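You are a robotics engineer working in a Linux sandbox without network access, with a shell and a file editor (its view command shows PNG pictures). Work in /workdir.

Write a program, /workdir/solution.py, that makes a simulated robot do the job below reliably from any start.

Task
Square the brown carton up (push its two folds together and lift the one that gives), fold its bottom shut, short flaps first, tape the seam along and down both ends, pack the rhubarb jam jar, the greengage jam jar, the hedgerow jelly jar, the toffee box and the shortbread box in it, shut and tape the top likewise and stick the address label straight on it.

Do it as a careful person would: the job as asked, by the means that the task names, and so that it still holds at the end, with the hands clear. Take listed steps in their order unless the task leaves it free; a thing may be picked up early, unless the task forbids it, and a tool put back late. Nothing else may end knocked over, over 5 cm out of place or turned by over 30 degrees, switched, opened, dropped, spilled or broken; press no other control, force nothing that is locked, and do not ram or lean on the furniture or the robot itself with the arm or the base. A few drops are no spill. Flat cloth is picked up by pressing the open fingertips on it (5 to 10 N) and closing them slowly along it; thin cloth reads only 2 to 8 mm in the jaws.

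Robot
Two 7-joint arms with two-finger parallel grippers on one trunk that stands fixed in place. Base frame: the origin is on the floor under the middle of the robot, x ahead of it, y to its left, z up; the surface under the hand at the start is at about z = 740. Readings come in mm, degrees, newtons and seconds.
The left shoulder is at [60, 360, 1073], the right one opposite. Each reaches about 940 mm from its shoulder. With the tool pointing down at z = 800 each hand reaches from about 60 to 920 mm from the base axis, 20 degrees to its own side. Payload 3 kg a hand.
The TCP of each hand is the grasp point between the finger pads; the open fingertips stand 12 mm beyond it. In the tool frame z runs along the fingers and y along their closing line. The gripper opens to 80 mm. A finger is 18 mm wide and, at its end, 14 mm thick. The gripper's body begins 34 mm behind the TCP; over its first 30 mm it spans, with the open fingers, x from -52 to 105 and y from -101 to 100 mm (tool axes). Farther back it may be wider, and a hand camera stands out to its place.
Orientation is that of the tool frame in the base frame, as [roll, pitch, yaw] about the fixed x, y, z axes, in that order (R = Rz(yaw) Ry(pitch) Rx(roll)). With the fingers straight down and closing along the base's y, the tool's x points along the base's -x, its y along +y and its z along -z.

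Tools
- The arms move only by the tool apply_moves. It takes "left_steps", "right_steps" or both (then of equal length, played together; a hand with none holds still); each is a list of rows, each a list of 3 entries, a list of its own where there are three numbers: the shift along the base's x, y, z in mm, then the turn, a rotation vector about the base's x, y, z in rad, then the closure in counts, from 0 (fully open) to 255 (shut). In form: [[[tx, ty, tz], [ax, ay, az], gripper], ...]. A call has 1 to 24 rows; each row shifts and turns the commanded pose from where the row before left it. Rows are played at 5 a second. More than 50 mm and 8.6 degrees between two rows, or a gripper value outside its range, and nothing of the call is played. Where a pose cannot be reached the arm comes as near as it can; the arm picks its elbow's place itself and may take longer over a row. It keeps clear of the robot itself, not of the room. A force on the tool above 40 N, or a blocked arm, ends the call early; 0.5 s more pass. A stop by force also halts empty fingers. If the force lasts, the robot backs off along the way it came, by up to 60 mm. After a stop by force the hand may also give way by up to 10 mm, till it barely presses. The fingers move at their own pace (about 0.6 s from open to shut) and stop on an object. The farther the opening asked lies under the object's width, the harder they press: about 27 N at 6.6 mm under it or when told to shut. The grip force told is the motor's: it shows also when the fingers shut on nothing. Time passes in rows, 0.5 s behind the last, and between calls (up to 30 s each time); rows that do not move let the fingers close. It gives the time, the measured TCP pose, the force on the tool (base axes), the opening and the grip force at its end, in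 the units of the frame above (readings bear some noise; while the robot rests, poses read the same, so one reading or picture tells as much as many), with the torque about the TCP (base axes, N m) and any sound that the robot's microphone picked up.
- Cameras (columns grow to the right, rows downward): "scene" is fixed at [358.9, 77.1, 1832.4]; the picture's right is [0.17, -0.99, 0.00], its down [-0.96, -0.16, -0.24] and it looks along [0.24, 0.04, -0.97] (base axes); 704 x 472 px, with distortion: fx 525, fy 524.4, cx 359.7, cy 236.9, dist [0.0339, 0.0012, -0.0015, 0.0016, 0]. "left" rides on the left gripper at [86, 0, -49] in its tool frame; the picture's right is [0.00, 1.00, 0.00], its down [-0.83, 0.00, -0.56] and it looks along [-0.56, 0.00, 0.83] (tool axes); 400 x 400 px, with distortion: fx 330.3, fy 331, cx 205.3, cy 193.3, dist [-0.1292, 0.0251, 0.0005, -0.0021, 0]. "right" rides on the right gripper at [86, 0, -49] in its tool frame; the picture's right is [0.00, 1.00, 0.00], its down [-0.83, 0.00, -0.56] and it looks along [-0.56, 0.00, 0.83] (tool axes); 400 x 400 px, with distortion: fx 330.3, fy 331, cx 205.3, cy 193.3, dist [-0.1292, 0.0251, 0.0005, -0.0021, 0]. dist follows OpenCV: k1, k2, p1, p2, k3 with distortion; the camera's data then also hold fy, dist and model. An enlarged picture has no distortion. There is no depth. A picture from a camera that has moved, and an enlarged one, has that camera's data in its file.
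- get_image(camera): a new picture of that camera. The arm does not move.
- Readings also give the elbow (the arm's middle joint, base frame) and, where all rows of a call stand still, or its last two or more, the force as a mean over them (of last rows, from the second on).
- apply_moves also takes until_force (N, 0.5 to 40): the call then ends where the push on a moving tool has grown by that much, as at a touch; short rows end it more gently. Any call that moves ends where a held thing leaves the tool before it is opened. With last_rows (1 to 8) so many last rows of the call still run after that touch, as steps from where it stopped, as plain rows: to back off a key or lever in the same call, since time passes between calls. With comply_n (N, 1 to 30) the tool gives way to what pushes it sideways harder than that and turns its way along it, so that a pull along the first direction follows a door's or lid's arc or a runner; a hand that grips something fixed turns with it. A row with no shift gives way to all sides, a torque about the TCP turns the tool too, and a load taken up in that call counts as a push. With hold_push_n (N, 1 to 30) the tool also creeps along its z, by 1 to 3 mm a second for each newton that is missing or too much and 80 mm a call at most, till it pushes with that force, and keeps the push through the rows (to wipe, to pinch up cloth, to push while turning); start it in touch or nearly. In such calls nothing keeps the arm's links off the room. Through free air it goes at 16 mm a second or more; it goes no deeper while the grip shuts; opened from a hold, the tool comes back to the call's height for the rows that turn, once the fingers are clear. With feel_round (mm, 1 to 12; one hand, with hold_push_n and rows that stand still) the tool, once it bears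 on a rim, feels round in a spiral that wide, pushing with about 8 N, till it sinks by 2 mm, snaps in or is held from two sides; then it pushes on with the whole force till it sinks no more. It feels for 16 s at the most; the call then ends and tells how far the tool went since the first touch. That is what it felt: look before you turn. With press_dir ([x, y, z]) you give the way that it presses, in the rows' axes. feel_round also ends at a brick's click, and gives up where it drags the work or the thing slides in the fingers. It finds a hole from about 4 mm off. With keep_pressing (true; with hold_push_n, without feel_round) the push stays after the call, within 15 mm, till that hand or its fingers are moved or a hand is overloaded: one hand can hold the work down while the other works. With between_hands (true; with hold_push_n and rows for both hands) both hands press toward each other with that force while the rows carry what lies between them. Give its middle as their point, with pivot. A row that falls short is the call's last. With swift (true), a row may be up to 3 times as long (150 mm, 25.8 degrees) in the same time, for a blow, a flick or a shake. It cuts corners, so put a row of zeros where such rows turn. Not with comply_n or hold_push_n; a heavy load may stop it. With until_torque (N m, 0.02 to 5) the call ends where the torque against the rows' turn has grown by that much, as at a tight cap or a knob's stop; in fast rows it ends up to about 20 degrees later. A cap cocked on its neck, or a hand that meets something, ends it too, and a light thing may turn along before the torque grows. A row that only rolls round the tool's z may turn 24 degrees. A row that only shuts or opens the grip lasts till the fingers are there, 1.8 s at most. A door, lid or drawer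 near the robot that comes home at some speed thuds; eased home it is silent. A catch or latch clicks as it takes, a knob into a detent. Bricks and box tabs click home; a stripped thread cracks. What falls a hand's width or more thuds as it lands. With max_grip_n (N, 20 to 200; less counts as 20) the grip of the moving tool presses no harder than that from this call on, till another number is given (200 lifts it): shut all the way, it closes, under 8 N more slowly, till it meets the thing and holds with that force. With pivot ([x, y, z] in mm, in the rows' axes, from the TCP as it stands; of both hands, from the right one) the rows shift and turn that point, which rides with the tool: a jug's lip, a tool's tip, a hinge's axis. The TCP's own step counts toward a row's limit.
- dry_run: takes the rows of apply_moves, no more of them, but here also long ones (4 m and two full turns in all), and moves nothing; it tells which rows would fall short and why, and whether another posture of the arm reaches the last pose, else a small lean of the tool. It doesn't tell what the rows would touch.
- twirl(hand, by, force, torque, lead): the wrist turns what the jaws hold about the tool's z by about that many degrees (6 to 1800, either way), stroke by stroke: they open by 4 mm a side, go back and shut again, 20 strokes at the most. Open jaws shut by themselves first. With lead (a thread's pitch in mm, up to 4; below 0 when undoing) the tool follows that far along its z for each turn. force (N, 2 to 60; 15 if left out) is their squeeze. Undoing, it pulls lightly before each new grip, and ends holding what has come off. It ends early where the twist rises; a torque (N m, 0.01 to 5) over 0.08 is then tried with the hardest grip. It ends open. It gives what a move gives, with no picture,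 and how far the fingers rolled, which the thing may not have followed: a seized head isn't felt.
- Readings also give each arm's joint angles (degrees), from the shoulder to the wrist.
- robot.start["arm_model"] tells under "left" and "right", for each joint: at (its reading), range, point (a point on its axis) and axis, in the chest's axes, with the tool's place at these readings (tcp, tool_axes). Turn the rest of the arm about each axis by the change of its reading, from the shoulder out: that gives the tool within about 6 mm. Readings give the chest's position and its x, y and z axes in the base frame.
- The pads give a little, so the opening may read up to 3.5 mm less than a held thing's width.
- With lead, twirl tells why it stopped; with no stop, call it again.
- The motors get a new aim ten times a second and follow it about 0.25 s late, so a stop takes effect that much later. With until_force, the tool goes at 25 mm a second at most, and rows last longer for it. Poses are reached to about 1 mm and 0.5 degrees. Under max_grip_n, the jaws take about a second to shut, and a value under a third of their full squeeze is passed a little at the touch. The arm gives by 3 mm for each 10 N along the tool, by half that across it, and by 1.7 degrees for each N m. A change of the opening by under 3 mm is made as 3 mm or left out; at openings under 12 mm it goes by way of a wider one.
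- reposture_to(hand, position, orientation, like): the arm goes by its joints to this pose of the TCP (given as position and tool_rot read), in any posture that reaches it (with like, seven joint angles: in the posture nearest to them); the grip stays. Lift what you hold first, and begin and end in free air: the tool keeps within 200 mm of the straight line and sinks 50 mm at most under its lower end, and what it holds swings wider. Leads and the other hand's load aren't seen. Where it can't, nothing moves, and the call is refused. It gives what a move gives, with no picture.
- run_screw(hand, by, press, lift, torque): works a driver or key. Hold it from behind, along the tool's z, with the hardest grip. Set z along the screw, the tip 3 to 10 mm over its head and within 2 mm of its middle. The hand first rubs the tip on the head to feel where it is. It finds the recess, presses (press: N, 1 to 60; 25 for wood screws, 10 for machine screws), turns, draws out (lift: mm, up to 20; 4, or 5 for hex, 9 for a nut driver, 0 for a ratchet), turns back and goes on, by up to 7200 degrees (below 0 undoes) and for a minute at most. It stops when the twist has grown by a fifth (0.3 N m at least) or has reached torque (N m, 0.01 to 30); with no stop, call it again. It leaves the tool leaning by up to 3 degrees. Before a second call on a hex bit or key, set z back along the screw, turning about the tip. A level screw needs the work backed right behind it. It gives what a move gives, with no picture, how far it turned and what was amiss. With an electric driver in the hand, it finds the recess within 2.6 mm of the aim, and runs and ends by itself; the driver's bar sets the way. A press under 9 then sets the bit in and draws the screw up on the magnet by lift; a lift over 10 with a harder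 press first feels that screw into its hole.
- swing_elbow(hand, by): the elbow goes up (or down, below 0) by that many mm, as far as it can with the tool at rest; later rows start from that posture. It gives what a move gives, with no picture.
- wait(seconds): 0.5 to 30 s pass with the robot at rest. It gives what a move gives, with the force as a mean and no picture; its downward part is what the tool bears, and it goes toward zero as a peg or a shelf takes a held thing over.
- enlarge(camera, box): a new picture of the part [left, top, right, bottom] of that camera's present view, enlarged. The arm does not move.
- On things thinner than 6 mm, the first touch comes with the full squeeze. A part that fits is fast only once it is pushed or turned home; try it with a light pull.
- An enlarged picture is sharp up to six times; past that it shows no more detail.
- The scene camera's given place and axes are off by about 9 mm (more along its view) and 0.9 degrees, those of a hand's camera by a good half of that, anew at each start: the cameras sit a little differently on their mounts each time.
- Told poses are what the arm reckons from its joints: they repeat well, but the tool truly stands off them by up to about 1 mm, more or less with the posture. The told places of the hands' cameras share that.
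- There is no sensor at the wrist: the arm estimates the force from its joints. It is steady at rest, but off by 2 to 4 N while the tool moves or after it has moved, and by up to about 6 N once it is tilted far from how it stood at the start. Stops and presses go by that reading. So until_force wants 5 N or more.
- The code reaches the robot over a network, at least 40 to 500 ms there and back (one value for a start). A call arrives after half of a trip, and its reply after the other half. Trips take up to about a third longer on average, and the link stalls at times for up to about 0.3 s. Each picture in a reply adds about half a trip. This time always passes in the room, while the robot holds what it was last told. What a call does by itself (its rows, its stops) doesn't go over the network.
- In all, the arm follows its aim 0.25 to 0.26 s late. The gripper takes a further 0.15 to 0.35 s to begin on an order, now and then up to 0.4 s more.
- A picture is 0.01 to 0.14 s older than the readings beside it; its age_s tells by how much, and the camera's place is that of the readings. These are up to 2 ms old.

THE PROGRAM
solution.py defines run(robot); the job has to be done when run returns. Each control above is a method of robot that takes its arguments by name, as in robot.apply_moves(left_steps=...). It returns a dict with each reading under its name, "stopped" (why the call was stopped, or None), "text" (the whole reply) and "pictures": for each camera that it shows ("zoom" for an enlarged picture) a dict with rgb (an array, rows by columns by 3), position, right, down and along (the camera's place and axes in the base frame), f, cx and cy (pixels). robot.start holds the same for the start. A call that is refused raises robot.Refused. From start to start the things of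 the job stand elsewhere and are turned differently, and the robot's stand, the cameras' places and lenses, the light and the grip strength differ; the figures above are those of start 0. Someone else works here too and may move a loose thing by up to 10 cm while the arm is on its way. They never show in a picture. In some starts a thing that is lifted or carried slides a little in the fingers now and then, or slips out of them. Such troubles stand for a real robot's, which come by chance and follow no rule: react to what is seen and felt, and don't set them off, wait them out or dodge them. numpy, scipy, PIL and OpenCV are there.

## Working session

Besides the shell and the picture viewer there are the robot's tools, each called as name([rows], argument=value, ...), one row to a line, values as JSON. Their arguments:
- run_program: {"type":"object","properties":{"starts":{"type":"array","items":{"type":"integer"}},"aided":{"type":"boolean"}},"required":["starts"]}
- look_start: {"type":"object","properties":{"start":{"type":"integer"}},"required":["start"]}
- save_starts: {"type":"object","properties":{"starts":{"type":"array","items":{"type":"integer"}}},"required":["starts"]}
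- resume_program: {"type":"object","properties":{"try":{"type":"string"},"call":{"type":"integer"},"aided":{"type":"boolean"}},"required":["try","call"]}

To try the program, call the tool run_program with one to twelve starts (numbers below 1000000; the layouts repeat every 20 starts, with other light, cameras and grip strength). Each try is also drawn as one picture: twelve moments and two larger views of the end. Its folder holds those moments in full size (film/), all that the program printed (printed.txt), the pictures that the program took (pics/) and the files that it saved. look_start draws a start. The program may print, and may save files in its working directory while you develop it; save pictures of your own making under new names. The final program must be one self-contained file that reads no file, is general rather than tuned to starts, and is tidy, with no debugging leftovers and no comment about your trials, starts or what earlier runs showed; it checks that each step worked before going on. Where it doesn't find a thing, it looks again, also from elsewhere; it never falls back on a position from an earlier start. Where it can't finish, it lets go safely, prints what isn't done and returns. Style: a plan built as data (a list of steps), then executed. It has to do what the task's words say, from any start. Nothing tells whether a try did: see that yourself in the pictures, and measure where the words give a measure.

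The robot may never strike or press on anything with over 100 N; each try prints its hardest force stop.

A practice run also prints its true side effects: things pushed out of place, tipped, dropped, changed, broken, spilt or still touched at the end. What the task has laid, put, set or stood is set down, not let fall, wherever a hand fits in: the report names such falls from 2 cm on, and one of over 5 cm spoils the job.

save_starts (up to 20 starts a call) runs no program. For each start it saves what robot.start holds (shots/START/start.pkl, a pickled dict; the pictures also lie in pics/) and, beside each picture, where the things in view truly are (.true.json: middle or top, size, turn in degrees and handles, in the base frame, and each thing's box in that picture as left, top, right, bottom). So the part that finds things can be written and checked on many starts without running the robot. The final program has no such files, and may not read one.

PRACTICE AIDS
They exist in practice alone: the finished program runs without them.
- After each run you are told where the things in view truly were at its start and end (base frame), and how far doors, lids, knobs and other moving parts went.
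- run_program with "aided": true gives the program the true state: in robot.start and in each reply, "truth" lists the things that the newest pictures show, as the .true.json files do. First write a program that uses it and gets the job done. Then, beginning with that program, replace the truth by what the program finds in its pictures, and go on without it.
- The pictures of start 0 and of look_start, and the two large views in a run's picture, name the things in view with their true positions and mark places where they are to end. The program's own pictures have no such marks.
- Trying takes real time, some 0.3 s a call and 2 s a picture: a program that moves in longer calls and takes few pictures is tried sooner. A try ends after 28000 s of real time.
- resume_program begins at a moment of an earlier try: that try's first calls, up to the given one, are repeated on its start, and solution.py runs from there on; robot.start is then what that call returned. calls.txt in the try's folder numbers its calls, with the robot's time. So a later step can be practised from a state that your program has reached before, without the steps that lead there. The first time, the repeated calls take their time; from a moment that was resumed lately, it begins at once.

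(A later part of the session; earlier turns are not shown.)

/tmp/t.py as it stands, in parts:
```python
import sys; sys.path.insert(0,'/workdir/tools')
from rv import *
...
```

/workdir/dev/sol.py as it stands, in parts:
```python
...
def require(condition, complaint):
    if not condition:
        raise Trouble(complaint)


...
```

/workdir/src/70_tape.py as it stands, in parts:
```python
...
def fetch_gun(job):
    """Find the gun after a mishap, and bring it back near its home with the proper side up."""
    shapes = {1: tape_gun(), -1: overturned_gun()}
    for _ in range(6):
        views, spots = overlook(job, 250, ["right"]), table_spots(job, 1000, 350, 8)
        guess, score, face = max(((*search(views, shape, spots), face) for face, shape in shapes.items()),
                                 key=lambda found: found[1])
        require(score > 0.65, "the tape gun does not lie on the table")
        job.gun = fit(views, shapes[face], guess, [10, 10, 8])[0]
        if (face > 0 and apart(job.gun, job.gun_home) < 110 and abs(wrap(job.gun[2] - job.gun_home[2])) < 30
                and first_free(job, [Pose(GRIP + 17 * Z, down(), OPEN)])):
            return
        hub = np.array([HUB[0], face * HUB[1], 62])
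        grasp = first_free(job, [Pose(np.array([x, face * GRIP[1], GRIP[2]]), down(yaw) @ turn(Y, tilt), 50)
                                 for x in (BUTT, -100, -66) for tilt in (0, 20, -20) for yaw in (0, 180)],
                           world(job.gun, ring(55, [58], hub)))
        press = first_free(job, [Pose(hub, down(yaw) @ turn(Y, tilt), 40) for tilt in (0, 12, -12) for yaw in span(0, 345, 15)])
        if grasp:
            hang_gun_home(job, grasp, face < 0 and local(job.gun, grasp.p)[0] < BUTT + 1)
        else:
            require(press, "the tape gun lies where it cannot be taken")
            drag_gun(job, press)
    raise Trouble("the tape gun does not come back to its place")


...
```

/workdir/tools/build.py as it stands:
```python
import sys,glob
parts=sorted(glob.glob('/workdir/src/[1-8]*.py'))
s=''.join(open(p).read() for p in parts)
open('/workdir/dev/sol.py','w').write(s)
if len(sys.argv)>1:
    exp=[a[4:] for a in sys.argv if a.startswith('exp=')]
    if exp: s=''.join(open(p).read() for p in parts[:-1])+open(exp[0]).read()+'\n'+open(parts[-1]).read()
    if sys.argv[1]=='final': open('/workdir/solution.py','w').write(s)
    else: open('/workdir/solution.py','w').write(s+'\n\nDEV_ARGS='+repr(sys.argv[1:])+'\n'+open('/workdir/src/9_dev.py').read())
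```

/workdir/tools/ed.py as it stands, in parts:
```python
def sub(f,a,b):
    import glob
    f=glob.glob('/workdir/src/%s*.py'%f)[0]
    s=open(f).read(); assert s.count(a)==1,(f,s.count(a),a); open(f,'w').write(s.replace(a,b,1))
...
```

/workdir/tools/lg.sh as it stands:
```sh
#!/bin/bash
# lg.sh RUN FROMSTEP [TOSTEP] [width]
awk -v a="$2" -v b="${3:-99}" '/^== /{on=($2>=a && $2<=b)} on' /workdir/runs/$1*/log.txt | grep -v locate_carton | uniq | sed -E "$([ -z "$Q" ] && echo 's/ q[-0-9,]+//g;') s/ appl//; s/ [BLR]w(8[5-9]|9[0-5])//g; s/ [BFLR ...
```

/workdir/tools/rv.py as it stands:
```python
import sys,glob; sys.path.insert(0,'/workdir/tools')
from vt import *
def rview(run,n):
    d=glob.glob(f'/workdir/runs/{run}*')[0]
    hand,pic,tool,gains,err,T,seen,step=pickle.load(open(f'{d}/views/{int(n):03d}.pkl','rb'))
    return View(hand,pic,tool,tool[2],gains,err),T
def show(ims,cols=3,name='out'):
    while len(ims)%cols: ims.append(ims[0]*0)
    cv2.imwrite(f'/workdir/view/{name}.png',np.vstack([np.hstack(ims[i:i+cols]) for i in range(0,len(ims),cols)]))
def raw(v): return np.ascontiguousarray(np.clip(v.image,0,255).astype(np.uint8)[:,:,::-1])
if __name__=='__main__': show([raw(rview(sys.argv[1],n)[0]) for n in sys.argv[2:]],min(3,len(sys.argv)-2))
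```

```bash
cd /workdir; cat src/40_arms.py src/50_find.py
```

```text
# ------------------------------------------------------------------ the arms

Pose = namedtuple("Pose", "p R opening")
SHUT, OPEN = 0, 80
CAMERA, CAMERA_SLOPE = np.array([86.0, 0, -49]), 34.1


class Slipped(Trouble):
    """The held thing has left the fingers."""


class Touched(Trouble):
    """A guarded move has met something."""


def at(place, pose):
    """A pose given in the frame of a place, in the base frame."""
    return Pose(world(place, pose.p), turn(Z, place[2]) @ pose.R, pose.opening)


def moved(pose, shift):
    return pose._replace(p=pose.p + shift)


def backed(pose, distance):
    return moved(pose, -distance * pose.R[:, 2])


def raised(pose, height):
    return moved(pose, Z * max(height - pose.p[2], 0))


def opened(pose, opening):
    return pose._replace(opening=opening)


def camera_pose(target, azimuth, slope, distance):
    """The hand camera looks at the target toward the azimuth, by the slope off straight down."""
    along = turn(Z, azimuth) @ [sin(slope), 0, -cos(slope)]
    R = turn(Z, azimuth) @ turn(Y, CAMERA_SLOPE - slope) @ down()
    return Pose(target - distance * along - R @ CAMERA, R, OPEN)


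def aside(hand):
    """A pose high over the hand's own side of the table."""
    return Pose(np.array([450.0, SIDE[hand] * 400, 370]), down(-45 * SIDE[hand]), OPEN)


def heading(hand, pose):
    """The yaw of a hand that points roughly down, counted within the range of its wrist."""
    middle = -45 * SIDE[hand]
    return middle + wrap(np.degrees(np.arctan2(-pose.R[1, 0], -pose.R[0, 0])) - middle)


def shoulder(hand):
    return np.array([60, 360 * SIDE[hand], 1073]) - TABLE


def reachable(hand, pose, spare=3):
    """Whether the arm reaches a pose that points roughly down, with this much to spare."""
    x, y, z = backed(pose, 210).p - shoulder(hand)
    roll = SIDE[hand] * (heading(hand, pose) - np.degrees(np.arctan2(y, x)))
    return abs(np.hypot(np.hypot(x, y) - 88, z) - 450) < 253 - spare and abs(roll + 45) < 148 - spare


def clearance(pose, points, load=None):
    """The room between the points and a hand that comes in along its fingers, with its load (radius, depth)."""
    x, y, z = ((points - pose.p) @ pose.R).T
    half = pose.opening / 2
    parts = [(-9, 9, half + 17, 12), (-10, 10, half + 22, 4), (-13, 13, half + 27, -9),
             (-28, 28, 101, -34), (-52, 110, 18, -44), (-70, 70, 70, -110)]
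    if load:
        parts.append((-load[0], load[0], load[0], load[1]))
    return min(np.max([low - x, x - high, np.abs(y) - wide, z - front], axis=0).min()
               for low, high, wide, front in parts)


class Arms:
    """Moves the hands through lists of poses and keeps track of what each was last told."""

    def __init__(self, robot):
        self.robot, self.reading, self.sounds = robot, dict(robot.start), []
        self.aim = {hand: self.measured(hand) for hand in HANDS}
        self.gains, self.mount_error = {}, {hand: np.zeros(6) for hand in HANDS}

    def measured(self, hand):
        R = Rotation.from_euler("xyz", self.reading[hand + "_tool_rot"], True).as_matrix()
        return Pose(self.reading[hand + "_position"] - TABLE, R, self.reading[hand + "_grip_width"])

    def force(self, hand):
        return np.array(self.reading[hand + "_ft_force"])

    def call(self, control, **arguments):
        try:
            reply = getattr(self.robot, control)(**arguments)
        except self.robot.Refused as refusal:
            raise Trouble(f"{control} was refused: {refusal}")
        self.reading.update(reply)
        self.sounds += [line for line in reply["text"].splitlines() if line.startswith("heard")]
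        return reply

    def settle(self, hands):
        """Take the measured poses as the commanded ones, as the robot does after a stop."""
        for hand in hands:
            self.aim[hand] = opened(self.measured(hand), self.aim[hand].opening)

    def move(self, place=(0, 0, 0), left=(), right=(), step=40, sweep=7, rest=0, **options):
        """Play both paths, given in the frame of the place, together: step and sweep are per row."""
        paths = {hand: [at(place, pose) for pose in path] for hand, path in zip(HANDS, (left, right)) if path}
        tracks = {hand: [self.aim[hand]] for hand in paths}
        for index in range(max(map(len, paths.values()))):
            legs = {hand: (tracks[hand][-1], path[min(index, len(path) - 1)]) for hand, path in paths.items()}
            turns = {hand: Rotation.from_matrix(b.R @ a.R.T).as_rotvec() for hand, (a, b) in legs.items()}
            count = int(np.ceil(max(max(np.linalg.norm(b.p - a.p) / step, 1e-3,
                                        np.degrees(np.linalg.norm(turns[hand])) / sweep)
                                    for hand, (a, b) in legs.items())))
            for hand, (a, b) in legs.items():
                tracks[hand] += [Pose(a.p + (b.p - a.p) * k, Rotation.from_rotvec(turns[hand] * k).as_matrix() @ a.R,
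                                      b.opening) for k in np.arange(1, count + 1) / count]
        tracks = {hand: track + track[-1:] * rest for hand, track in tracks.items()}
        for first in range(0, max(map(len, tracks.values())) - 1, 24):
            self.play({hand: track[first:first + 25] for hand, track in tracks.items()}, options)

    def play(self, tracks, options):
        rows = {hand + "_steps": [[(b.p - a.p).tolist(), Rotation.from_matrix(b.R @ a.R.T).as_rotvec().tolist(),
                                   int(np.clip(round(255 * (1 - b.opening / OPEN)), 0, 255))]
                                  for a, b in zip(track, track[1:])] for hand, track in tracks.items()}
        reply = self.call("apply_moves", **rows, **options)
        self.aim.update({hand: track[-1] for hand, track in tracks.items()})
        if reply["stopped"]:
            self.settle(HANDS)
            reason = reply["stopped"].split(";")[0]
            raise (Slipped if "left the tool" in reason else Touched if "as was asked" in reason else Trouble)(reason)
        if "out of reach" in reply["text"]:
            self.settle(tracks)
            raise Trouble("a hand fell short of its aim")

    def drive(self, hand, path, place=(0, 0, 0), **options):
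        self.move(place, **{hand: path}, **options)

    def both(self, place, pose_of, values, **options):
        """Move both hands through pose_of(side, value) for each of the values."""
        self.move(place, *([pose_of(SIDE[hand], value) for value in values] for hand in HANDS), **options)

    def grip(self, hand, opening, **options):
        self.drive(hand, [opened(self.aim[hand], opening)], **options)
        return self.measured(hand).opening

    def set_down(self, hand, pose):
        """Lower a held thing to the pose, or till it meets the table if it has slid in the fingers."""
        with contextlib.suppress(Touched):
            self.drive(hand, [opened(pose, SHUT)], until_force=10)

    def route(self, hand, goal, height):
        """A way up to the height, across, turning the way that the wrist can, and down to the goal."""
        a, b = raised(self.aim[hand], height), raised(goal, height)
        half_turn = (heading(hand, b) - heading(hand, a)) / 2
        tilt = Rotation.from_matrix(b.R @ (turn(Z, 2 * half_turn) @ a.R).T).as_rotvec()
        R = turn(Z, -half_turn) @ Rotation.from_rotvec(tilt / 2).as_matrix() @ turn(Z, 2 * half_turn) @ a.R
        return [a, Pose((a.p + b.p) / 2, R, b.opening), b, goal]

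    def travel(self, height, place=(0, 0, 0), **goals):
        self.move(**{hand: self.route(hand, at(place, goal), height) for hand, goal in goals.items()})

    def reposture(self, hand, pose, like=None):
        """Go to a pose in free air with the joints like these, or else with the elbow in its ordinary place."""
        self.call("reposture_to", hand=hand, position=(pose.p + TABLE).tolist(),
                  orientation=Rotation.from_matrix(pose.R).as_euler("xyz", True).tolist(),
                  like=like or [0, 0, 0, 130, 0, 50, float(SIDE[hand] * heading(hand, pose))])
        self.settle([hand])

    def wait(self, seconds):
        self.call("wait", seconds=seconds)

    def look(self, hand):
        picture = self.call("get_image", camera=hand)["pictures"][hand]
        if hand not in self.gains:
            self.gains[hand] = white_balance(picture["rgb"])
        tool = self.measured(hand)
        return View(hand, picture, tool, tool.opening, self.gains[hand], self.mount_error)


# ------------------------------------------------------------------ finding the things

# A thing in a hand: the pose in which it was taken, and the place that is kept for it.
Held = namedtuple("Held", "hand pose place")


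class Job:
    """What is known about the table and the things on it."""

    def __init__(self, robot):
        self.arms = Arms(robot)
        self.views = []                     # the latest pictures of the whole table or of the carton
        self.front = self.left_edge = None
        self.carton = self.gun = self.label = self.leaflet = None
        self.goods = {}                     # name: place, for the goods that are still on the table
        self.squaring_spot = self.taping_spot = None
        self.packing = False                # whether the carton stands open with its flaps spread
        self.gun_home = None
        self.anchor = None                  # the pose in which the left hand keeps the flaps shut
        self.held = None


def require(condition, complaint):
    if not condition:
        raise Trouble(complaint)


def apart(a, b):
    return np.linalg.norm(np.asarray(a)[..., :2] - np.asarray(b)[..., :2], axis=-1)


def near(a, b, distance, angle):
    return apart(a, b) < distance and abs(wrap(a[2] - b[2], 180)) < angle


def table_spots(job, right, left, step):
    """Spots on the table, between these distances from its left edge."""
    return lattice(span(job.front + 10, job.front + 560, step), span(job.left_edge - right, job.left_edge - left, step))


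def overlook(job, spread, hands=HANDS):
    """Two pictures with each hand from high over the table, with the cameras this far to the side."""
    views = []
    for slope, x, z in ((13, 360, 660), (30, 440, 590)):
        job.arms.travel(300, **{hand: camera_pose([x, SIDE[hand] * spread, z], 0, slope, 0) for hand in hands})
        views += [job.arms.look(hand) for hand in hands]
    return views


def survey(job, attempt):
    """Find the table's edges and, roughly, the flat carton."""
    job.views += overlook(job, (250, 320, 200)[attempt])
    edges = table_edges(job.views)
    require(edges, "the table is not in sight")
    job.front, job.left_edge = edges
    job.carton, score = search(job.views, flat_carton(), table_spots(job, 750, 200, 12))
    require(score > 0.6, "the flat carton is not in sight")


def calibrate(job, attempt):
    """Find how the hand cameras sit on their mounts, from several views of the flat carton."""
    arms, views = job.arms, []
    wide = {hand: Pose(np.array([450.0, SIDE[hand] * 450, 410]), down(), OPEN) for hand in HANDS}
    for hand in HANDS:
        arms.reposture(hand, wide[hand])
    for hand in HANDS:
        for azimuth, slope in ((0, 19), (-90, 22), (70, 9)):
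            pose = camera_pose(world(job.carton, 5 * Z), SIDE[hand] * (azimuth - 20 * attempt), slope, 380 / cos(slope))
            arms.travel(330, **{hand: pose})
            views.append(arms.look(hand))
        arms.travel(330, **{hand: wide[hand]})
    guess = search(views, flat_carton(), around(job.carton, 120, 10))[0]
    values, quality = fit(views + job.views, flat_carton(), guess, [30, 30, 10], (16, 10, 5, 2.5, 2.5), calibrate=True)
    job.carton = values[:3]
    require(quality[:len(views)].min() > 0.5, "the carton's outline does not match in all views")
    arms.mount_error.update(zip(HANDS, values[3:].reshape(2, 6)))


def find_things(job, attempt):
    """Find the other things in the survey's pictures and choose where to work on the carton."""
    if attempt:
        job.views += overlook(job, (250, 330, 190)[attempt])

    def find(name, shape, spots):
        place, score = search(job.views, shape, spots)
        require(score > 0.5, f"the {name} is not in sight")
        return place

    job.gun = find("tape gun", tape_gun(), table_spots(job, 950, 550, 10))
    guess = find("label", label_feeder(), table_spots(job, 975, 800, 8))
    job.label = fit(job.views, address_label(FEEDER), guess, [15, 15, 6])[0]
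    job.leaflet = find("leaflet", leaflet(), table_spots(job, 750, 200, 8) + [200, 0])
    spots = table_spots(job, 700, 10, 7)
    for good in GOODS[::-1]:
        job.goods[good.name] = find(good.name, good.shape, spots)
        spots = spots[apart(spots, job.goods[good.name]) > 48]
    y = job.gun[1] + 424
    job.squaring_spot = np.array([np.clip(job.front + 165, 500, 600), y - 80, 0])
    job.taping_spot = np.array([max(np.clip(job.leaflet[0] - 245, 500, 540), job.front + 114),
                                max(min(y + 25, 110), job.gun[1] + 300), 0])


def vantages(hand, target, slope, distance):
    """Reachable camera poses from three sides of the target, the handiest first."""
    poses = [camera_pose(target, SIDE[hand] * azimuth, slope, distance) for azimuth in (-30, -120, 45, -75, -170, 5)]
    return [pose for pose in poses if reachable(hand, pose)][:3]


def pinpoint(job, hand, name, shape, last, free=lambda spots: spots):
    """Find a loose thing near its last place: first from where the hand is, then from higher up."""
    views = []
    for pose in [None] + vantages(hand, world(last, 40 * Z), 25, 430):
        if pose:
            job.arms.travel(280, **{hand: pose})
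        views.append(job.arms.look(hand))
        near = np.add(last[2], [yaw for yaw in shape.yaws if abs(yaw) < 15])
        for spots, yaws in ((around(last, 24, 3), near), (around(last, 220 if pose else 120, 6), shape.yaws)):
            guess, score = search(views[-1:], shape, free(spots), yaws)
            if score > 0.45:
                place, quality = fit(views[-1:], shape, guess, [10, 10, 8 if len(shape.yaws) > 1 else 0.01])
                if quality[0] > 0.45:
                    return place, views[-1]
    raise Trouble(f"the {name} is not to be found")


def locate_carton(job, *shapes, hands=HANDS, proper=lambda: True, complaint="the carton is not as it should be"):
    """Find the carton in one of these shapes near its last place, from more sides till it looks proper.

    Returns the extra parameters of the shape that matches best.
    """
    arms, job.views = job.arms, []
    target = world(job.carton, Z * np.vstack(shapes[0].solids(*shapes[0].extras))[:, 2].max() / 2)

    def fits(shape):
        found = search(job.views, shape, around(job.carton, 112, 8), job.carton[2] + shape.yaws)[0]
        spread = [15, 15, 6] + [12] * len(shape.extras)
        return [fit(job.views, shape, [*guess, *shape.extras], spread, (16, 10, 5, 2.5)) for guess in (job.carton, found)]

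    arms.move(**{hand: [raised(arms.aim[hand], 2 * target[2] + 110)] for hand in hands})
    for azimuth in (65, 105, 35):
        for hand in hands:
            arms.reposture(hand, camera_pose(target, -SIDE[hand] * azimuth, 44, 480))
            arms.grip(hand, OPEN)
            job.views.append(arms.look(hand))
        if len(job.views) > 1:
            values, quality = max(itertools.chain(*map(fits, shapes)), key=lambda result: result[1].mean())
            if quality.mean() > 0.25 + 0.12 * len(hands):
                job.carton = values[:3]
                if proper():
                    return values[3:]
    raise Trouble(complaint)
```

```bash
cd /workdir; cat tools/ed.py; cat > /tmp/e1.py <<'EOF'
import sys; sys.path.insert(0,'/workdir/tools')
from ed import *
sub('70','require(score > 0.65, "the tape gun does not lie on the table")','require(score > 0.87, "the tape gun does not lie flat on the table")')
EOF
python3 /tmp/e1.py; python3 tools/build.py; grep -n "0.87" src/70_tape.py; cat /tmp/t.py | head -40; ls runs | tail -12; Q=1 tools/lg.sh 084_start55 11 12 200 | grep -E "GUN|HANG|DRAG|DROP|search|!!" | head -40
```

```text
def sub(f,a,b):
    import glob
    f=glob.glob('/workdir/src/%s*.py'%f)[0]
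    s=open(f).read(); assert s.count(a)==1,(f,s.count(a),a); open(f,'w').write(s.replace(a,b,1))
def cut(f,a,b,new):
    import glob
    f=glob.glob('/workdir/src/%s*.py'%f)[0]; s=open(f).read(); i=s.index(a); j=s.index(b,i) if b else len(s); open(f,'w').write(s[:i]+new+s[j:])
127:        require(score > 0.87, "the tape gun does not lie flat on the table")
import sys; sys.path.insert(0,'/workdir/tools')
from rv import *
import time
for r,ns in (('084_start56',(206,208)),('084_start81',(190,192)),('084_start81',(205,207)),('084_start81',(212,214)),('084_start81',(219,221)),('084_start70',(208,210)),('084_start55',(201,203)),('084_start55',(209,211))):
    vs=[rview(r,n) for n in ns]; T=vs[-1][1]['red tape gun']; vs=[v[0] for v in vs]
    spots=lattice(span(300,900,8),span(-500,150,8)); t=time.time(); o=''
    for sh in (tape_gun(),overturned_gun()):
        g,s=search(vs,sh,spots); p,q=fit(vs,sh,g,[10,10,8]); o+=f' | {g} {s:.2f} -> {p.round()} {q.round(2)}'
    print(r,T['centre'],T['yaw'],T['tilt'],o,'%.0fs'%(time.time()-t))
082_start83
082_start84
082_start93
082_start97
082_start98
082_start99
083_start56
083_start84
084_start55
084_start56
084_start70
084_start81
 DROP 30 698,-88,385y_moves was refused: the rows must be a list of 1 to 24 entries
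 GUN overlook 635,-164,319 yaw 10 tilt 90 z 201,436 seen 188 est [ 582. -199.2 2.3]
 search 31 [ 682. -18. -132.] 1.00
 search 15 [ 662. 12. -138.] 1.00
 DRAG 89.55095341284843
 GUN dragged 628,-118,29 yaw -135 tilt 0 z 0,58 seen 207 est [ 688.8 -13.2 -135.4]
 GUN overlook 628,-118,29 yaw -135 tilt 0 z 0,58 seen 207 est [ 688.8 -13.2 -135.4]
 search 31 [ 622. -118. -132.] 1.00
 search 15 [ 592. -88. -144.] 1.00
 HANG [-66. -16. 29.] 44.53850709383792 False
!! stopped in row 2 (right hand): the force on the tool changed by as much as was asked
 GUN overlook 631,-116,29 yaw -135 tilt 0 z 0,58 seen 214 est [ 629.6 -113.1 -135.5]
 search 31 [ 632. -118. -132.] 1.00
 search 15 [ 592. -88. -144.] 1.00
 HANG [-66. -16. 29.] 44.56741415140135 False
!! stopped in row 2 (right hand): the force on the tool changed by as much as was asked
 GUN overlook 634,-113,29 yaw -135 tilt 0 z 0,58 seen 220 est [ 632.3 -110.6 -135.4]
 search 31 [ 622. -118. -132.] 0.98
 search 15 [ 592. -88. -144.] 1.00
 HANG [-66. -16. 29.] 44.575393622491276 False
!! stopped in row 2 (right hand): the force on the tool changed by as much as was asked
```

```bash
cd /workdir; cat src/30_vision.py
```

```text
# ------------------------------------------------------------------ vision

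# Ranges of log(red / green) and log(green / blue) after white balance, and the mix of the
# channels that drops at the thing's outline.
COLOURS = {"card": ((0.10, 0.29), (0.09, 0.44), (1, 0, -1)),
           "brown": ((0.10, 0.50), (0.09, 0.80), None),
           "ink": ((0.07, 0.80), (0.07, 1.00), (1, 0, -1)),
           "gold": ((0.00, 0.19), (0.30, 0.72), (0.4, 0.6, -1)),
           "yellow": ((0.08, 0.30), (0.66, 1.60), (0.4, 0.6, -1)),
           "blue": ((-0.70, -0.14), (-0.80, -0.26), (-1, 0, 1)),
           "red": ((0.33, 1.60), (-0.20, 0.20), (1, -1.8, 0.8)),
           "dark": ((-0.18, 0.01), (-0.22, -0.04), None),
           "white": ((-0.07, 0.07), (-0.09, 0.10), (0.3, 0.4, 0.3))}
CANVAS, MIDDLE = 440, 220.0


def white_balance(rgb):
    """Channel gains that make the table top, the largest bright and even patch, grey."""
    image = cv2.GaussianBlur(rgb.astype(np.float32), (0, 0), 1.5)
    level, kernel = image.min(2), np.ones((9, 9))
    even = cv2.morphologyEx(level, cv2.MORPH_GRADIENT, kernel) < 0.1 * level
    bright = even & (level > np.percentile(level, 70))
    unclipped = bright & (image.max(2) < 245)
    grey = np.median(image[unclipped if unclipped.sum() > 2000 else bright], axis=0)
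    return grey.mean() / grey


class View:
    """A hand camera's picture, freed of distortion, and where it was taken from."""

    def __init__(self, hand, picture, tool, opening, gains, mount_error):
        self.hand, self.focal, self.mount_error = hand, picture["f"], mount_error
        self.origin = picture["position"] - TABLE
        self.axes = np.column_stack([picture["right"], picture["down"], picture["along"]])
        lens = np.array([[picture["f"], 0, picture["cx"]], [0, picture["fy"], picture["cy"]], [0, 0, 1]])
        ideal = np.array([[self.focal, 0, MIDDLE], [0, self.focal, MIDDLE], [0, 0, 1]])
        u, v = cv2.initUndistortRectifyMap(lens, np.array(picture["dist"], float), None, ideal,
                                           (CANVAS, CANVAS), cv2.CV_32FC1)
        raw = cv2.remap(picture["rgb"].astype(np.float32), u, v, cv2.INTER_LINEAR, borderMode=cv2.BORDER_REPLICATE)
        self.glare = raw.max(2) > 247
        self.image = cv2.GaussianBlur(raw * np.float32(gains), (0, 0), 0.6)
        self.level = self.image.mean(2) / np.percentile(self.image.mean(2), 85)
        rows, columns = picture["rgb"].shape[:2]
        self.clear = np.float32((u > 1) & (v > 1) & (u < columns - 2) & (v < rows - 2))
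        self.clear[[0, -1]] = self.clear[:, [0, -1]] = 0
        for side in (1, -1):
            finger = np.vstack([lattice([-13, 13], [opening / 2 - 3, opening / 2 + 19], [15]),
                                lattice([-15, 15], [opening / 2 - 3, opening / 2 + 31], [-22, -34])])
            corners = self.project(finger * [1, side, 1] @ tool[1].T + tool[0])
            cv2.fillConvexPoly(self.clear, cv2.convexHull(np.int32(corners)), 0)
        self.masks = {}

    def project(self, points, error=None):
        error = self.mount_error[self.hand] if error is None else error
        seen = ((points - self.origin) @ self.axes - error[:3]) @ Rotation.from_rotvec(error[3:], True).as_matrix()
        return MIDDLE + self.focal * seen[..., :2] / np.maximum(seen[..., 2:], 1)

    def mask(self, colour):
        if colour not in self.masks:
            logs = np.log(cv2.GaussianBlur(self.image, (0, 0), 0.6) + 4)
            (a0, a1), (b0, b1), _ = COLOURS[colour]
            a, b = logs[..., 0] - logs[..., 1], logs[..., 1] - logs[..., 2]
            mask = (a > a0) & (a < a1) & (b > b0) & (b < b1)
            if colour == "gold":
                mask |= self.gleam(mask | (self.glare & (b > 0.1)))
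            if colour == "white":
                mask = mask & (self.level > 0.5) | self.glare
            if colour == "dark":
                mask &= self.level < 0.62
            self.masks[colour] = np.float32(mask)
        return self.masks[colour]

    def gleam(self, gold):
        """Glare on the lids: small overexposed patches that are mostly ringed with gold."""
        count, labels = cv2.connectedComponents(np.uint8(self.glare))
        rims = cv2.dilate(np.float32(labels), np.ones((5, 5))).astype(int) * ~self.glare
        ringed = np.bincount(rims[gold], minlength=count) > 0.4 * np.bincount(rims.ravel(), minlength=count)
        ringed[0] = False
        return cv2.morphologyEx(np.uint8(ringed[labels] | gold), cv2.MORPH_CLOSE, np.ones((3, 3))) > 0


def pick(image, pixels):
    """Values of an image at the nearest pixels; those outside read as its edge."""
    index = np.clip(np.rint(pixels).astype(int), 0, CANVAS - 1)
    return image[index[..., 1], index[..., 0]]


def share(views, colour, points):
    """The part of the points (last axis but one) that shows the colour, and the part in sight."""
    hits = seen = 0
    for view in views:
        pixels = view.project(points)
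        clear = pick(view.clear, pixels)
        hits, seen = hits + clear * pick(view.mask(colour), pixels), seen + clear
    in_sight = (seen > 0).sum(-1)
    return (hits / np.maximum(seen, 1)).sum(-1) / np.maximum(in_sight, 0.7 * points.shape[-2]), in_sight / points.shape[-2]


def search(views, shape, spots, yaws=None):
    """The place, out of these spots and yaws, where the shape matches best, and its score."""
    best = (-np.inf, None)
    shifts = np.column_stack([spots, np.zeros(len(spots))])[:, None]
    for yaw in shape.yaws if yaws is None else yaws:
        on = share(views, shape.colour, world((0, 0, yaw), shape.on) + shifts)[0]
        likely = np.argsort(-on)[:200]
        score = on[likely] - 0.6 * share(views, shape.colour, world((0, 0, yaw), shape.off) + shifts[likely])[0]
        if score.max(initial=-np.inf) > best[0]:
            best = (score.max(), np.append(spots[likely[score.argmax()]], yaw))
    return best[1], best[0]


def around(centre, reach, step):
    return lattice(span(-reach, reach, step), span(-reach, reach, step)) + np.asarray(centre)[:2]


def silhouette(view, solids, error=None):
    cover = np.zeros((CANVAS, CANVAS), np.uint8)
    for solid in solids:
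        pixels = np.clip(view.project(solid, error), -3000, 3000)
        cv2.fillConvexPoly(cover, cv2.convexHull(np.int32(np.rint(pixels * 16))), 1, shift=4)
    return cover


def card_coverage(views, solids):
    """The pixels of card that the solids cover, less those that are no card, not even in deep shadow."""
    return sum((silhouette(view, solids) * view.clear
                * (view.mask("card") - (1 - view.mask("brown")) * (view.level > 0.25))).sum() for view in views)


def outline(view, solids, rim, error):
    """Points on the outline of the solids, as mixes of two corners, with outward image normals."""
    corners, first, found = np.vstack(solids), 0, []
    for solid in solids:
        own = np.clip(view.project(solid, error), -3000, 3000)
        hull = cv2.convexHull(np.float32(own), returnPoints=False).ravel()
        for i, j in zip(hull, np.roll(hull, 1)):
            edge = own[j] - own[i]
            length = np.linalg.norm(edge)
            if min(solid[i, 2], solid[j, 2]) >= solid[:, 2].min() + rim and length > 1:
                normal = np.array([edge[1], -edge[0]]) / length
                normal *= np.sign(normal @ (own[i] - own.mean(0)))
                count = max(1, int(length / 5))
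                found += [(first + i, first + j, (k + 0.5) / count, *normal) for k in range(count)]
        first += len(solid)
    found = np.array(found).reshape(-1, 5)
    mix = np.zeros((len(found), len(corners)))
    for column, weight in ((0, 1 - found[:, 2]), (1, found[:, 2])):
        mix[np.arange(len(found)), found[:, column].astype(int)] = weight
    normals, spots = found[:, 3:], view.project(mix @ corners, error)
    keep = (pick(silhouette(view, solids, error), spots + 2.5 * normals) == 0) & (pick(view.clear, spots) > 0)
    return mix[keep], spots[keep], normals[keep]


def edge_offsets(view, colour, spots, normals, reach):
    """How far along each normal the colour ends (NaN where it does not), in pixels."""
    steps = np.arange(-reach - 3, reach + 3.25, 0.5)
    probes = np.float32(spots[:, None] + steps[:, None] * normals[:, None])

    def profile(image):
        return cv2.remap(image, probes[..., 0], probes[..., 1], cv2.INTER_LINEAR)

    signal = profile(view.image @ np.float32(COLOURS[colour][2]))
    mask, clear = profile(view.mask(colour)), profile(view.clear)
    drop = signal[:, 4:-8] - signal[:, 8:-4]
    valid = (mask[:, :-12] > 0.5) & (clear[:, :-12] * clear[:, 12:] > 0.99) & (drop > 5)
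    if colour != "white":
        valid &= mask[:, 12:] < 0.5
    offsets = steps[6:-6]
    peak = (drop * valid * (1 - 0.5 * (offsets / reach) ** 2)).argmax(1)
    near = np.abs(offsets - offsets[peak][:, None]) <= 1.5
    weight = near * np.maximum(drop - 0.5 * drop[np.arange(len(peak)), peak][:, None], 0)
    return np.where(valid.any(1), (weight * offsets).sum(1) / (weight.sum(1) + 1e-9), np.nan)


def fit(views, shape, guess, spread, reaches=(10, 5, 2.5), calibrate=False):
    """Lay the shape's outline on the edges in the pictures.

    The parameters are a place and what else the shape takes; with calibrate, the cameras'
    mounting errors follow. Returns them and, for each view, the matched part of the outline.
    """
    size = len(guess)
    prior, spread = np.array(guess, float), np.array(spread, float)
    if calibrate:
        prior, spread = np.r_[prior, np.zeros(12)], np.r_[spread, np.tile([5, 5, 10, 0.6, 0.6, 0.6], 2)]

    def solids(values):
        return [world(values, solid) for solid in shape.solids(*values[3:size])]

    def error(view, values):
        return values[size:].reshape(2, 6)[HANDS.index(view.hand)] if calibrate else None

    def misses(values, matches):
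        corners = np.vstack(solids(values))
        return [((view.project(mix @ corners, error(view, values)) - edges) * normals).sum(1)
                for view, mix, edges, normals, _ in matches]

    values = prior.copy()
    for reach in reaches:
        matches = []
        for view in views:
            mix, spots, normals = outline(view, solids(values), shape.rim, error(view, values))
            offsets = edge_offsets(view, shape.colour, spots, normals, reach) if len(spots) else np.zeros(0)
            hit = ~np.isnan(offsets)
            matches.append((view, mix[hit], (spots + offsets[:, None] * normals)[hit], normals[hit], len(spots)))
        scale = reach / 5
        values = least_squares(lambda v: np.concatenate(misses(v, matches) + [0.3 * (v - prior) / spread]),
                               values, bounds=(prior - 3 * spread, prior + 3 * spread), x_scale=spread,
                               loss="cauchy", f_scale=scale, max_nfev=25).x
    return values, np.array([(np.abs(miss) < 1.5).sum() / max(match[4], 8)
                             for miss, match in zip(misses(values, matches), matches)])


def table_edges(views):
    """The x of the table's front edge and the y of its left edge: where the pale top meets the floor."""
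    xs, ys = span(160, 760, 4), span(-320, 720, 4)
    pale = 0
    for view in views:
        top = cv2.morphologyEx(view.mask("white"), cv2.MORPH_OPEN, np.ones((7, 7)))
        pale = np.maximum(pale, pick(top * view.clear, view.project(lattice(xs, ys, [0]))))
    pale = pale.reshape(len(xs), len(ys))
    rows = np.flatnonzero(np.convolve(pale.mean(1) > 0.15, np.ones(8), "valid") == 8)
    if not len(rows):
        return None
    columns = np.flatnonzero(np.convolve(pale[rows[0]:].mean(0) > 0.3, np.ones(4), "valid") == 4)
    return (xs[rows[0]], ys[columns[-1] + 3]) if len(columns) else None
```

```bash
cd /workdir; python3 /tmp/t.py; python3 tools/build.py tries=3 exp=dev/exp_gundrop.py drops=6
```

```text
084_start56 [616.0, -21.0, 767.0] 9.0 176  | [ 428.   -50.6 -174. ] 0.47 -> [ 428.  -57. -169.] [0.3 0.5] | [612.  -18.5  12. ] 1.00 -> [617. -21.  11.] [0.7 0.7] 2s
084_start81 [508.0, -194.0, 767.0] -60.0 176  | [ 524. -171.  -60.] 0.44 -> [ 525. -159.  -59.] [0.4 0.5] | [ 508.  -195.1  -60. ] 1.00 -> [ 511. -198.  -59.] [1.  0.9] 2s
084_start81 [553.0, -161.0, 893.0] -45.0 90  | [588.  101.9  84. ] 0.55 -> [595.  86.  82.] [0.3 0.4] | [628.   77.8  78. ] 0.86 -> [628.  89.  82.] [0.5 0.5] 2s
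084_start81 [568.0, -107.0, 789.0] -101.0 90  | [588.   77.8  78. ] 0.38 -> [577.  82.  88.] [0.3 0.4] | [628.   69.8  78. ] 0.65 -> [609.  80.  88.] [0.6 0.5] 2s
084_start81 [552.0, -115.0, 789.0] -96.0 90  | [532.   45.7  96. ] 0.43 -> [545.  42.  93.] [0.4 0.3] | [ 516.  -130.9 -108. ] 0.62 -> [ 546. -130.  -90.] [0.7 0.3] 2s
084_start70 [648.0, -286.0, 1058.0] 0.0 90  | [ 892.     5.6 -174. ] 0.44 -> [ 885.   16. -173.] [0.4 0.2] | [ 900.   -18.5 -120. ] 0.65 -> [ 924.  -18. -116.] [0.2 0.2] 2s
084_start55 [635.0, -164.0, 1059.0] 0.0 90  | [ 684.   -18.5 -132. ] 1.00 -> [ 689.  -13. -136.] [0.8 0.8] | [708.   53.7  72. ] 0.75 -> [702.  70.  77.] [0.2 0.2] 2s
084_start55 [628.0, -118.0, 769.0] -135.0 0  | [ 628.  -114.8 -138. ] 1.00 -> [ 630. -113. -135.] [0.8 0.8] | [652.  -42.6  72. ] 0.76 -> [682. -48.  55.] [0.4 0.4] 2s
```

run_program(starts=[55,56,81,70], aided=true)

```text
start 55: the program ran to its end; ended at 441 s after 187 calls; force stops 0; side effects: parcel back bottom is still touched; parcel front bottom is still touched; picture: runs/085_start55/film.png
truly, at the start (base frame, mm): brown carton middle [501.0, 198.0, 742.0], turned -82.0 degrees; rhubarb jam jar middle [738.0, 250.0, 771.0], turned -74.0 degrees; brown carton inside top [457.0, 192.0, 823.0], turned -82.0 degrees; greengage jam jar middle [399.0, 434.0, 771.0], turned -121.0 degrees; hedgerow jelly jar middle [603.0, 449.0, 771.0], turned 93.0 degrees; toffee box middle [521.0, 398.0, 770.0], turned -34.0 degrees; shortbread box middle [768.0, 426.0, 767.0], turned -68.0 degrees; address label middle [635.0, -370.0, 815.0], turned -90.0 degrees; brown carton back wall middle [524.0, 40.0, 751.0], turned to 178.0 degrees (shut 90.0, open 0.0); brown carton back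 bottom flap middle [434.0, 27.0, 751.0], turned to 0.0 degrees (shut 90.0, open 0.0); brown carton back top flap middle [614.0, 53.0, 751.0], turned to 0.0 degrees (shut 90.0, open 0.0); brown carton front bottom flap middle [411.0, 185.0, 742.0], turned to 0.0 degrees (shut 90.0, open 0.0); brown carton left wall middle [496.0, 233.0, 748.0], turned to 2.0 degrees (shut 90.0, open 0.0); brown carton left bottom flap middle [409.0, 220.0, 748.0], turned to 0.0 degrees (shut 90.0, open 0.0); brown carton front top flap middle [591.0, 211.0, 742.0], turned to 0.0 degrees (shut 90.0, open 0.0); red tape gun middle [582.0, -199.0, 769.0], turned 2.0 degrees
truly, at the end (base frame, mm): brown carton middle [543.0, 197.0, 871.0], turned -179.0 degrees; rhubarb jam jar middle [762.0, 250.0, 771.0], turned -74.0 degrees; greengage jam jar middle [379.0, 477.0, 771.0], turned -121.0 degrees; hedgerow jelly jar middle [607.0, 496.0, 771.0], turned 93.0 degrees; toffee box middle [452.0, 489.0, 770.0], turned 0.0 degrees; shortbread box middle [768.0, 426.0, 767.0], turned -68.0 degrees; address label middle [635.0, -370.0, 815.0], turned -90.0 degrees; brown carton right bottom flap middle [466.0, 111.0, 918.0], turned to 89.7 degrees (shut 90.0, open 0.0); brown carton right wall middle [425.0, 112.0, 871.0], turned to 87.6 degrees (shut 90.0, open 0.0); brown carton back bottom flap middle [540.0, 74.0, 924.0], turned to 87.6 degrees (shut 90.0, open 0.0); brown carton front bottom flap middle [544.0, 156.0, 924.0], turned to 87.8 degrees (shut 90.0, open 0.0); brown carton back wall middle [541.0, 33.0, 871.0], turned to 92.4 degrees (shut 90.0, open 0.0); brown carton right top flap middle [425.0, 112.0, 784.0], turned to 0.0 degrees (shut 90.0, open 0.0); brown carton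 left bottom flap middle [618.0, 118.0, 918.0], turned to 89.7 degrees (shut 90.0, open 0.0); brown carton back top flap middle [541.0, 34.0, 780.0], turned to 0.7 degrees (shut 90.0, open 0.0); brown carton front top flap middle [543.0, 196.0, 780.0], turned to 0.4 degrees (shut 90.0, open 0.0)
truly, parts that move: brown carton back wall turns from 90 (shut) to 0 (open) degrees: 178 at the start, 49.3 to 178 on the way, 92.4 at the end; brown carton back bottom flap turns from 90 (shut) to 0 (open) degrees: 0 at the start, -0.2 to 90.3 on the way, 87.6 at the end; brown carton back top flap turns from 90 (shut) to 0 (open) degrees: 0 at the start, 0 to 0.7 on the way, 0.7 at the end; brown carton front bottom flap turns from 90 (shut) to 0 (open) degrees: 0 at the start, 0 to 90.3 on the way, 87.8 at the end; brown carton left wall turns from 90 (shut) to 0 (open) degrees: 2 at the start, 2 to 130.7 on the way, 88.7 at the end; brown carton left bottom flap turns from 90 (shut) to 0 (open) degrees: 0 at the start, 0 to 141.1 on the way, 89.7 at the end; brown carton front top flap turns from 90 (shut) to 0 (open) degrees: 0 at the start, 0 to 0.7 on the way, 0.4 at the end; brown carton right bottom flap turns from 90 (shut) to 0 (open) degrees: -0 at the start, -0 to 142.5 on the way, 89.7 at the end
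stopped

start 56: the program ran to its end; ended at 437 s after 188 calls; force stops 0; side effects: parcel back bottom is still touched; parcel front bottom is still touched; picture: runs/085_start56/film.png
truly, at the start (base frame, mm): brown carton middle [528.0, 175.0, 742.0], turned -71.0 degrees; rhubarb jam jar middle [676.0, 401.0, 771.0], turned 171.0 degrees; brown carton inside top [486.0, 161.0, 823.0], turned -71.0 degrees; greengage jam jar middle [504.0, 500.0, 771.0], turned 163.0 degrees; hedgerow jelly jar middle [784.0, 129.0, 771.0], turned 26.0 degrees; toffee box middle [542.0, 388.0, 770.0], turned -152.0 degrees; shortbread box middle [637.0, 486.0, 767.0], turned 8.0 degrees; address label middle [699.0, -378.0, 815.0], turned -90.0 degrees; brown carton back bottom flap middle [493.0, -6.0, 751.0], turned to 0.0 degrees (shut 90.0, open 0.0); brown carton back wall middle [579.0, 23.0, 751.0], turned to 178.0 degrees (shut 90.0, open 0.0); brown carton back top flap middle [666.0, 52.0, 751.0], turned to 0.0 degrees (shut 90.0, open 0.0); brown carton front bottom flap middle [442.0, 146.0, 742.0], turned to 0.0 degrees (shut 90.0, open 0.0); brown carton left bottom flap middle [434.0, 180.0, 748.0], turned to 0.0 degrees (shut 90.0, open 0.0); brown carton left wall middle [517.0, 208.0, 748.0], turned to 2.0 degrees (shut 90.0, open 0.0); brown carton front top flap middle [615.0, 204.0, 742.0], turned to 0.0 degrees (shut 90.0, open 0.0); brown carton left top flap middle [600.0, 236.0, 748.0], turned to 0.0 degrees (shut 90.0, open 0.0)
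truly, at the end (base frame, mm): brown carton middle [544.0, 190.0, 871.0], turned 180.0 degrees; rhubarb jam jar middle [713.0, 404.0, 771.0], turned 171.0 degrees; brown carton inside top [544.0, 108.0, 916.0], turned 180.0 degrees; greengage jam jar middle [504.0, 500.0, 771.0], turned 163.0 degrees; hedgerow jelly jar middle [784.0, 129.0, 771.0], turned 26.0 degrees; toffee box middle [431.0, 388.0, 770.0], turned -90.0 degrees; shortbread box middle [635.0, 496.0, 767.0], turned 90.0 degrees; address label middle [699.0, -378.0, 815.0], turned -90.0 degrees; brown carton right bottom flap middle [466.0, 108.0, 918.0], turned to 90.0 degrees (shut 90.0, open 0.0); brown carton right wall middle [425.0, 109.0, 871.0], turned to 88.6 degrees (shut 90.0, open 0.0); brown carton back bottom flap middle [540.0, 67.0, 922.0], turned to 90.3 degrees (shut 90.0, open 0.0); brown carton front bottom flap middle [544.0, 149.0, 922.0], turned to 90.3 degrees (shut 90.0, open 0.0); brown carton back wall middle [539.0, 27.0, 871.0], turned to 91.4 degrees (shut 90.0, open 0.0); brown carton right top flap middle [425.0, 109.0, 784.0], turned to 0.0 degrees (shut 90.0, open 0.0); brown carton left bottom flap middle [618.0, 109.0, 918.0], turned to 90.0 degrees (shut 90.0, open 0.0); brown carton back top flap middle [539.0, 27.0, 780.0], turned to 0.8 degrees (shut 90.0, open 0.0)
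truly, parts that move: brown carton back bottom flap turns from 90 (shut) to 0 (open) degrees: 0 at the start, 0 to 90.3 on the way, 90.3 at the end; brown carton back wall turns from 90 (shut) to 0 (open) degrees: 178 at the start, 49.6 to 178 on the way, 91.4 at the end; brown carton back top flap turns from 90 (shut) to 0 (open) degrees: 0 at the start, -0.1 to 0.9 on the way, 0.8 at the end; brown carton front bottom flap turns from 90 (shut) to 0 (open) degrees: 0 at the start, 0 to 90.3 on the way, 90.3 at the end; brown carton left bottom flap turns from 90 (shut) to 0 (open) degrees: 0 at the start, 0 to 141.7 on the way, 90 at the end; brown carton left wall turns from 90 (shut) to 0 (open) degrees: 2 at the start, 2 to 130.4 on the way, 88.7 at the end; brown carton front top flap turns from 90 (shut) to 0 (open) degrees: 0 at the start, 0 to 1.1 on the way, 0.5 at the end; brown carton left top flap turns from 90 (shut) to 0 (open) degrees: 0 at the start, 0 to 0 on the way, 0 at the end
stopped

start 81: the program ran to its end; ended at 473 s after 208 calls; force stops 0; side effects: parcel back bottom is still touched; parcel front bottom is still touched; picture: runs/085_start81/film.png
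truly, at the start (base frame, mm): brown carton middle [640.0, 162.0, 742.0], turned -90.0 degrees; rhubarb jam jar middle [594.0, 357.0, 771.0], turned -98.0 degrees; brown carton inside top [596.0, 162.0, 823.0], turned -90.0 degrees; greengage jam jar middle [315.0, 459.0, 771.0], turned 161.0 degrees; hedgerow jelly jar middle [414.0, 37.0, 771.0], turned 115.0 degrees; toffee box middle [432.0, 256.0, 770.0], turned 162.0 degrees; shortbread box middle [735.0, 351.0, 767.0], turned 132.0 degrees; address label middle [569.0, -377.0, 815.0], turned -90.0 degrees; brown carton back wall middle [641.0, 2.0, 751.0], turned to 178.0 degrees (shut 90.0, open 0.0); brown carton back bottom flap middle [550.0, 1.0, 751.0], turned to 0.0 degrees (shut 90.0, open 0.0); brown carton back top flap middle [733.0, 3.0, 751.0], turned to 0.0 degrees (shut 90.0, open 0.0); carton leaflet middle [882.0, 63.0, 873.0], turned -93.0 degrees; red tape gun middle [544.0, -187.0, 769.0], turned 17.0 degrees; brown carton left bottom flap middle [552.0, 196.0, 748.0], turned to 0.0 degrees (shut 90.0, open 0.0); brown carton front bottom flap middle [549.0, 161.0, 742.0], turned to 0.0 degrees (shut 90.0, open 0.0); brown carton left wall middle [640.0, 197.0, 748.0], turned to 2.0 degrees (shut 90.0, open 0.0)
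truly, at the end (base frame, mm): brown carton middle [548.0, 196.0, 871.0], turned 179.0 degrees; rhubarb jam jar middle [646.0, 404.0, 771.0], turned -98.0 degrees; brown carton inside top [545.0, 114.0, 916.0], turned 179.0 degrees; greengage jam jar middle [334.0, 459.0, 771.0], turned 162.0 degrees; hedgerow jelly jar middle [648.0, 472.0, 771.0], turned 115.0 degrees; toffee box middle [430.0, 506.0, 770.0], turned 180.0 degrees; shortbread box middle [744.0, 356.0, 767.0], turned 131.0 degrees; address label middle [569.0, -377.0, 815.0], turned -90.0 degrees; brown carton right bottom flap middle [467.0, 115.0, 918.0], turned to 90.1 degrees (shut 90.0, open 0.0); brown carton right wall middle [427.0, 117.0, 871.0], turned to 88.4 degrees (shut 90.0, open 0.0); brown carton back bottom flap middle [540.0, 73.0, 922.0], turned to 90.3 degrees (shut 90.0, open 0.0); brown carton front bottom flap middle [547.0, 155.0, 922.0], turned to 90.3 degrees (shut 90.0, open 0.0); brown carton back wall middle [539.0, 32.0, 871.0], turned to 91.6 degrees (shut 90.0, open 0.0); brown carton right top flap middle [427.0, 117.0, 784.0], turned to 0.1 degrees (shut 90.0, open 0.0); brown carton left bottom flap middle [620.0, 113.0, 918.0], turned to 90.1 degrees (shut 90.0, open 0.0); brown carton back top flap middle [539.0, 33.0, 780.0], turned to 0.8 degrees (shut 90.0, open 0.0)
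truly, parts that move: brown carton back wall turns from 90 (shut) to 0 (open) degrees: 178 at the start, 49.4 to 178 on the way, 91.6 at the end; brown carton back bottom flap turns from 90 (shut) to 0 (open) degrees: 0 at the start, -0.3 to 90.3 on the way, 90.3 at the end; brown carton back top flap turns from 90 (shut) to 0 (open) degrees: 0 at the start, 0 to 0.8 on the way, 0.8 at the end; brown carton left bottom flap turns from 90 (shut) to 0 (open) degrees: 0 at the start, 0 to 143.4 on the way, 90.1 at the end; brown carton front bottom flap turns from 90 (shut) to 0 (open) degrees: 0 at the start, 0 to 90.3 on the way, 90.3 at the end; brown carton left wall turns from 90 (shut) to 0 (open) degrees: 2 at the start, 2 to 130.6 on the way, 88.4 at the end; brown carton front top flap turns from 90 (shut) to 0 (open) degrees: 0 at the start, 0 to 0.8 on the way, 0.5 at the end; brown carton left top flap turns from 90 (shut) to 0 (open) degrees: 0 at the start, 0 to 0.1 on the way, 0.1 at the end
stopped

start 70: the program ran to its end; ended at 497 s after 197 calls; force stops 0; side effects: parcel back bottom is still touched; parcel front bottom is still touched; picture: runs/085_start70/film.png
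truly, at the start (base frame, mm): brown carton middle [615.0, -17.0, 742.0], turned -99.0 degrees; rhubarb jam jar middle [684.0, 194.0, 771.0], turned 172.0 degrees; brown carton inside top [571.0, -10.0, 823.0], turned -99.0 degrees; greengage jam jar middle [541.0, 341.0, 771.0], turned -164.0 degrees; hedgerow jelly jar middle [751.0, 338.0, 771.0], turned -71.0 degrees; toffee box middle [778.0, 215.0, 770.0], turned 135.0 degrees; shortbread box middle [505.0, 256.0, 767.0], turned -9.0 degrees; address label middle [663.0, -525.0, 815.0], turned -87.0 degrees; brown carton back bottom flap middle [499.0, -160.0, 751.0], turned to 0.0 degrees (shut 90.0, open 0.0); brown carton right bottom flap middle [498.0, -196.0, 745.0], turned to -0.0 degrees (shut 90.0, open 0.0); brown carton back wall middle [590.0, -175.0, 751.0], turned to 178.0 degrees (shut 90.0, open 0.0); brown carton right wall middle [584.0, -209.0, 745.0], turned to 2.0 degrees (shut 90.0, open 0.0); brown carton back top flap middle [680.0, -189.0, 751.0], turned to 0.0 degrees (shut 90.0, open 0.0); red tape gun middle [601.0, -366.0, 769.0], turned 1.0 degrees; brown carton front bottom flap middle [525.0, -2.0, 742.0], turned to 0.0 degrees (shut 90.0, open 0.0); brown carton left bottom flap middle [534.0, 32.0, 748.0], turned to 0.0 degrees (shut 90.0, open 0.0)
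truly, at the end (base frame, mm): brown carton middle [544.0, 158.0, 871.0], turned 179.0 degrees; rhubarb jam jar middle [714.0, 275.0, 771.0], turned -143.0 degrees; greengage jam jar middle [516.0, 354.0, 771.0], turned -164.0 degrees; hedgerow jelly jar middle [751.0, 338.0, 771.0], turned -71.0 degrees; toffee box middle [779.0, 215.0, 770.0], turned -179.0 degrees; shortbread box middle [600.0, 353.0, 767.0], turned 0.0 degrees; address label middle [663.0, -525.0, 815.0], turned -87.0 degrees; brown carton right bottom flap middle [466.0, 76.0, 918.0], turned to 90.2 degrees (shut 90.0, open 0.0); brown carton right wall middle [425.0, 77.0, 871.0], turned to 89.2 degrees (shut 90.0, open 0.0); brown carton back bottom flap middle [541.0, 35.0, 922.0], turned to 90.3 degrees (shut 90.0, open 0.0); brown carton front bottom flap middle [543.0, 117.0, 922.0], turned to 90.3 degrees (shut 90.0, open 0.0); brown carton back wall middle [540.0, -6.0, 871.0], turned to 90.8 degrees (shut 90.0, open 0.0); brown carton right top flap middle [425.0, 77.0, 784.0], turned to 0.0 degrees (shut 90.0, open 0.0); brown carton left bottom flap middle [618.0, 75.0, 918.0], turned to 90.2 degrees (shut 90.0, open 0.0); brown carton back top flap middle [540.0, -5.0, 780.0], turned to 0.9 degrees (shut 90.0, open 0.0); brown carton front top flap middle [544.0, 157.0, 780.0], turned to 0.2 degrees (shut 90.0, open 0.0)
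truly, parts that move: brown carton back bottom flap turns from 90 (shut) to 0 (open) degrees: 0 at the start, -0.1 to 90.3 on the way, 90.3 at the end; brown carton right bottom flap turns from 90 (shut) to 0 (open) degrees: -0 at the start, -0 to 142.1 on the way, 90.2 at the end; brown carton back wall turns from 90 (shut) to 0 (open) degrees: 178 at the start, 49.3 to 178 on the way, 90.8 at the end; brown carton right wall turns from 90 (shut) to 0 (open) degrees: 2 at the start, 2 to 130.7 on the way, 89.2 at the end; brown carton back top flap turns from 90 (shut) to 0 (open) degrees: 0 at the start, 0 to 1 on the way, 0.9 at the end; brown carton front bottom flap turns from 90 (shut) to 0 (open) degrees: 0 at the start, 0 to 90.3 on the way, 90.3 at the end; brown carton left bottom flap turns from 90 (shut) to 0 (open) degrees: 0 at the start, 0 to 140.6 on the way, 90.2 at the end; brown carton left wall turns from 90 (shut) to 0 (open) degrees: 2 at the start, 2 to 130.7 on the way, 89.2 at the end
stopped
```

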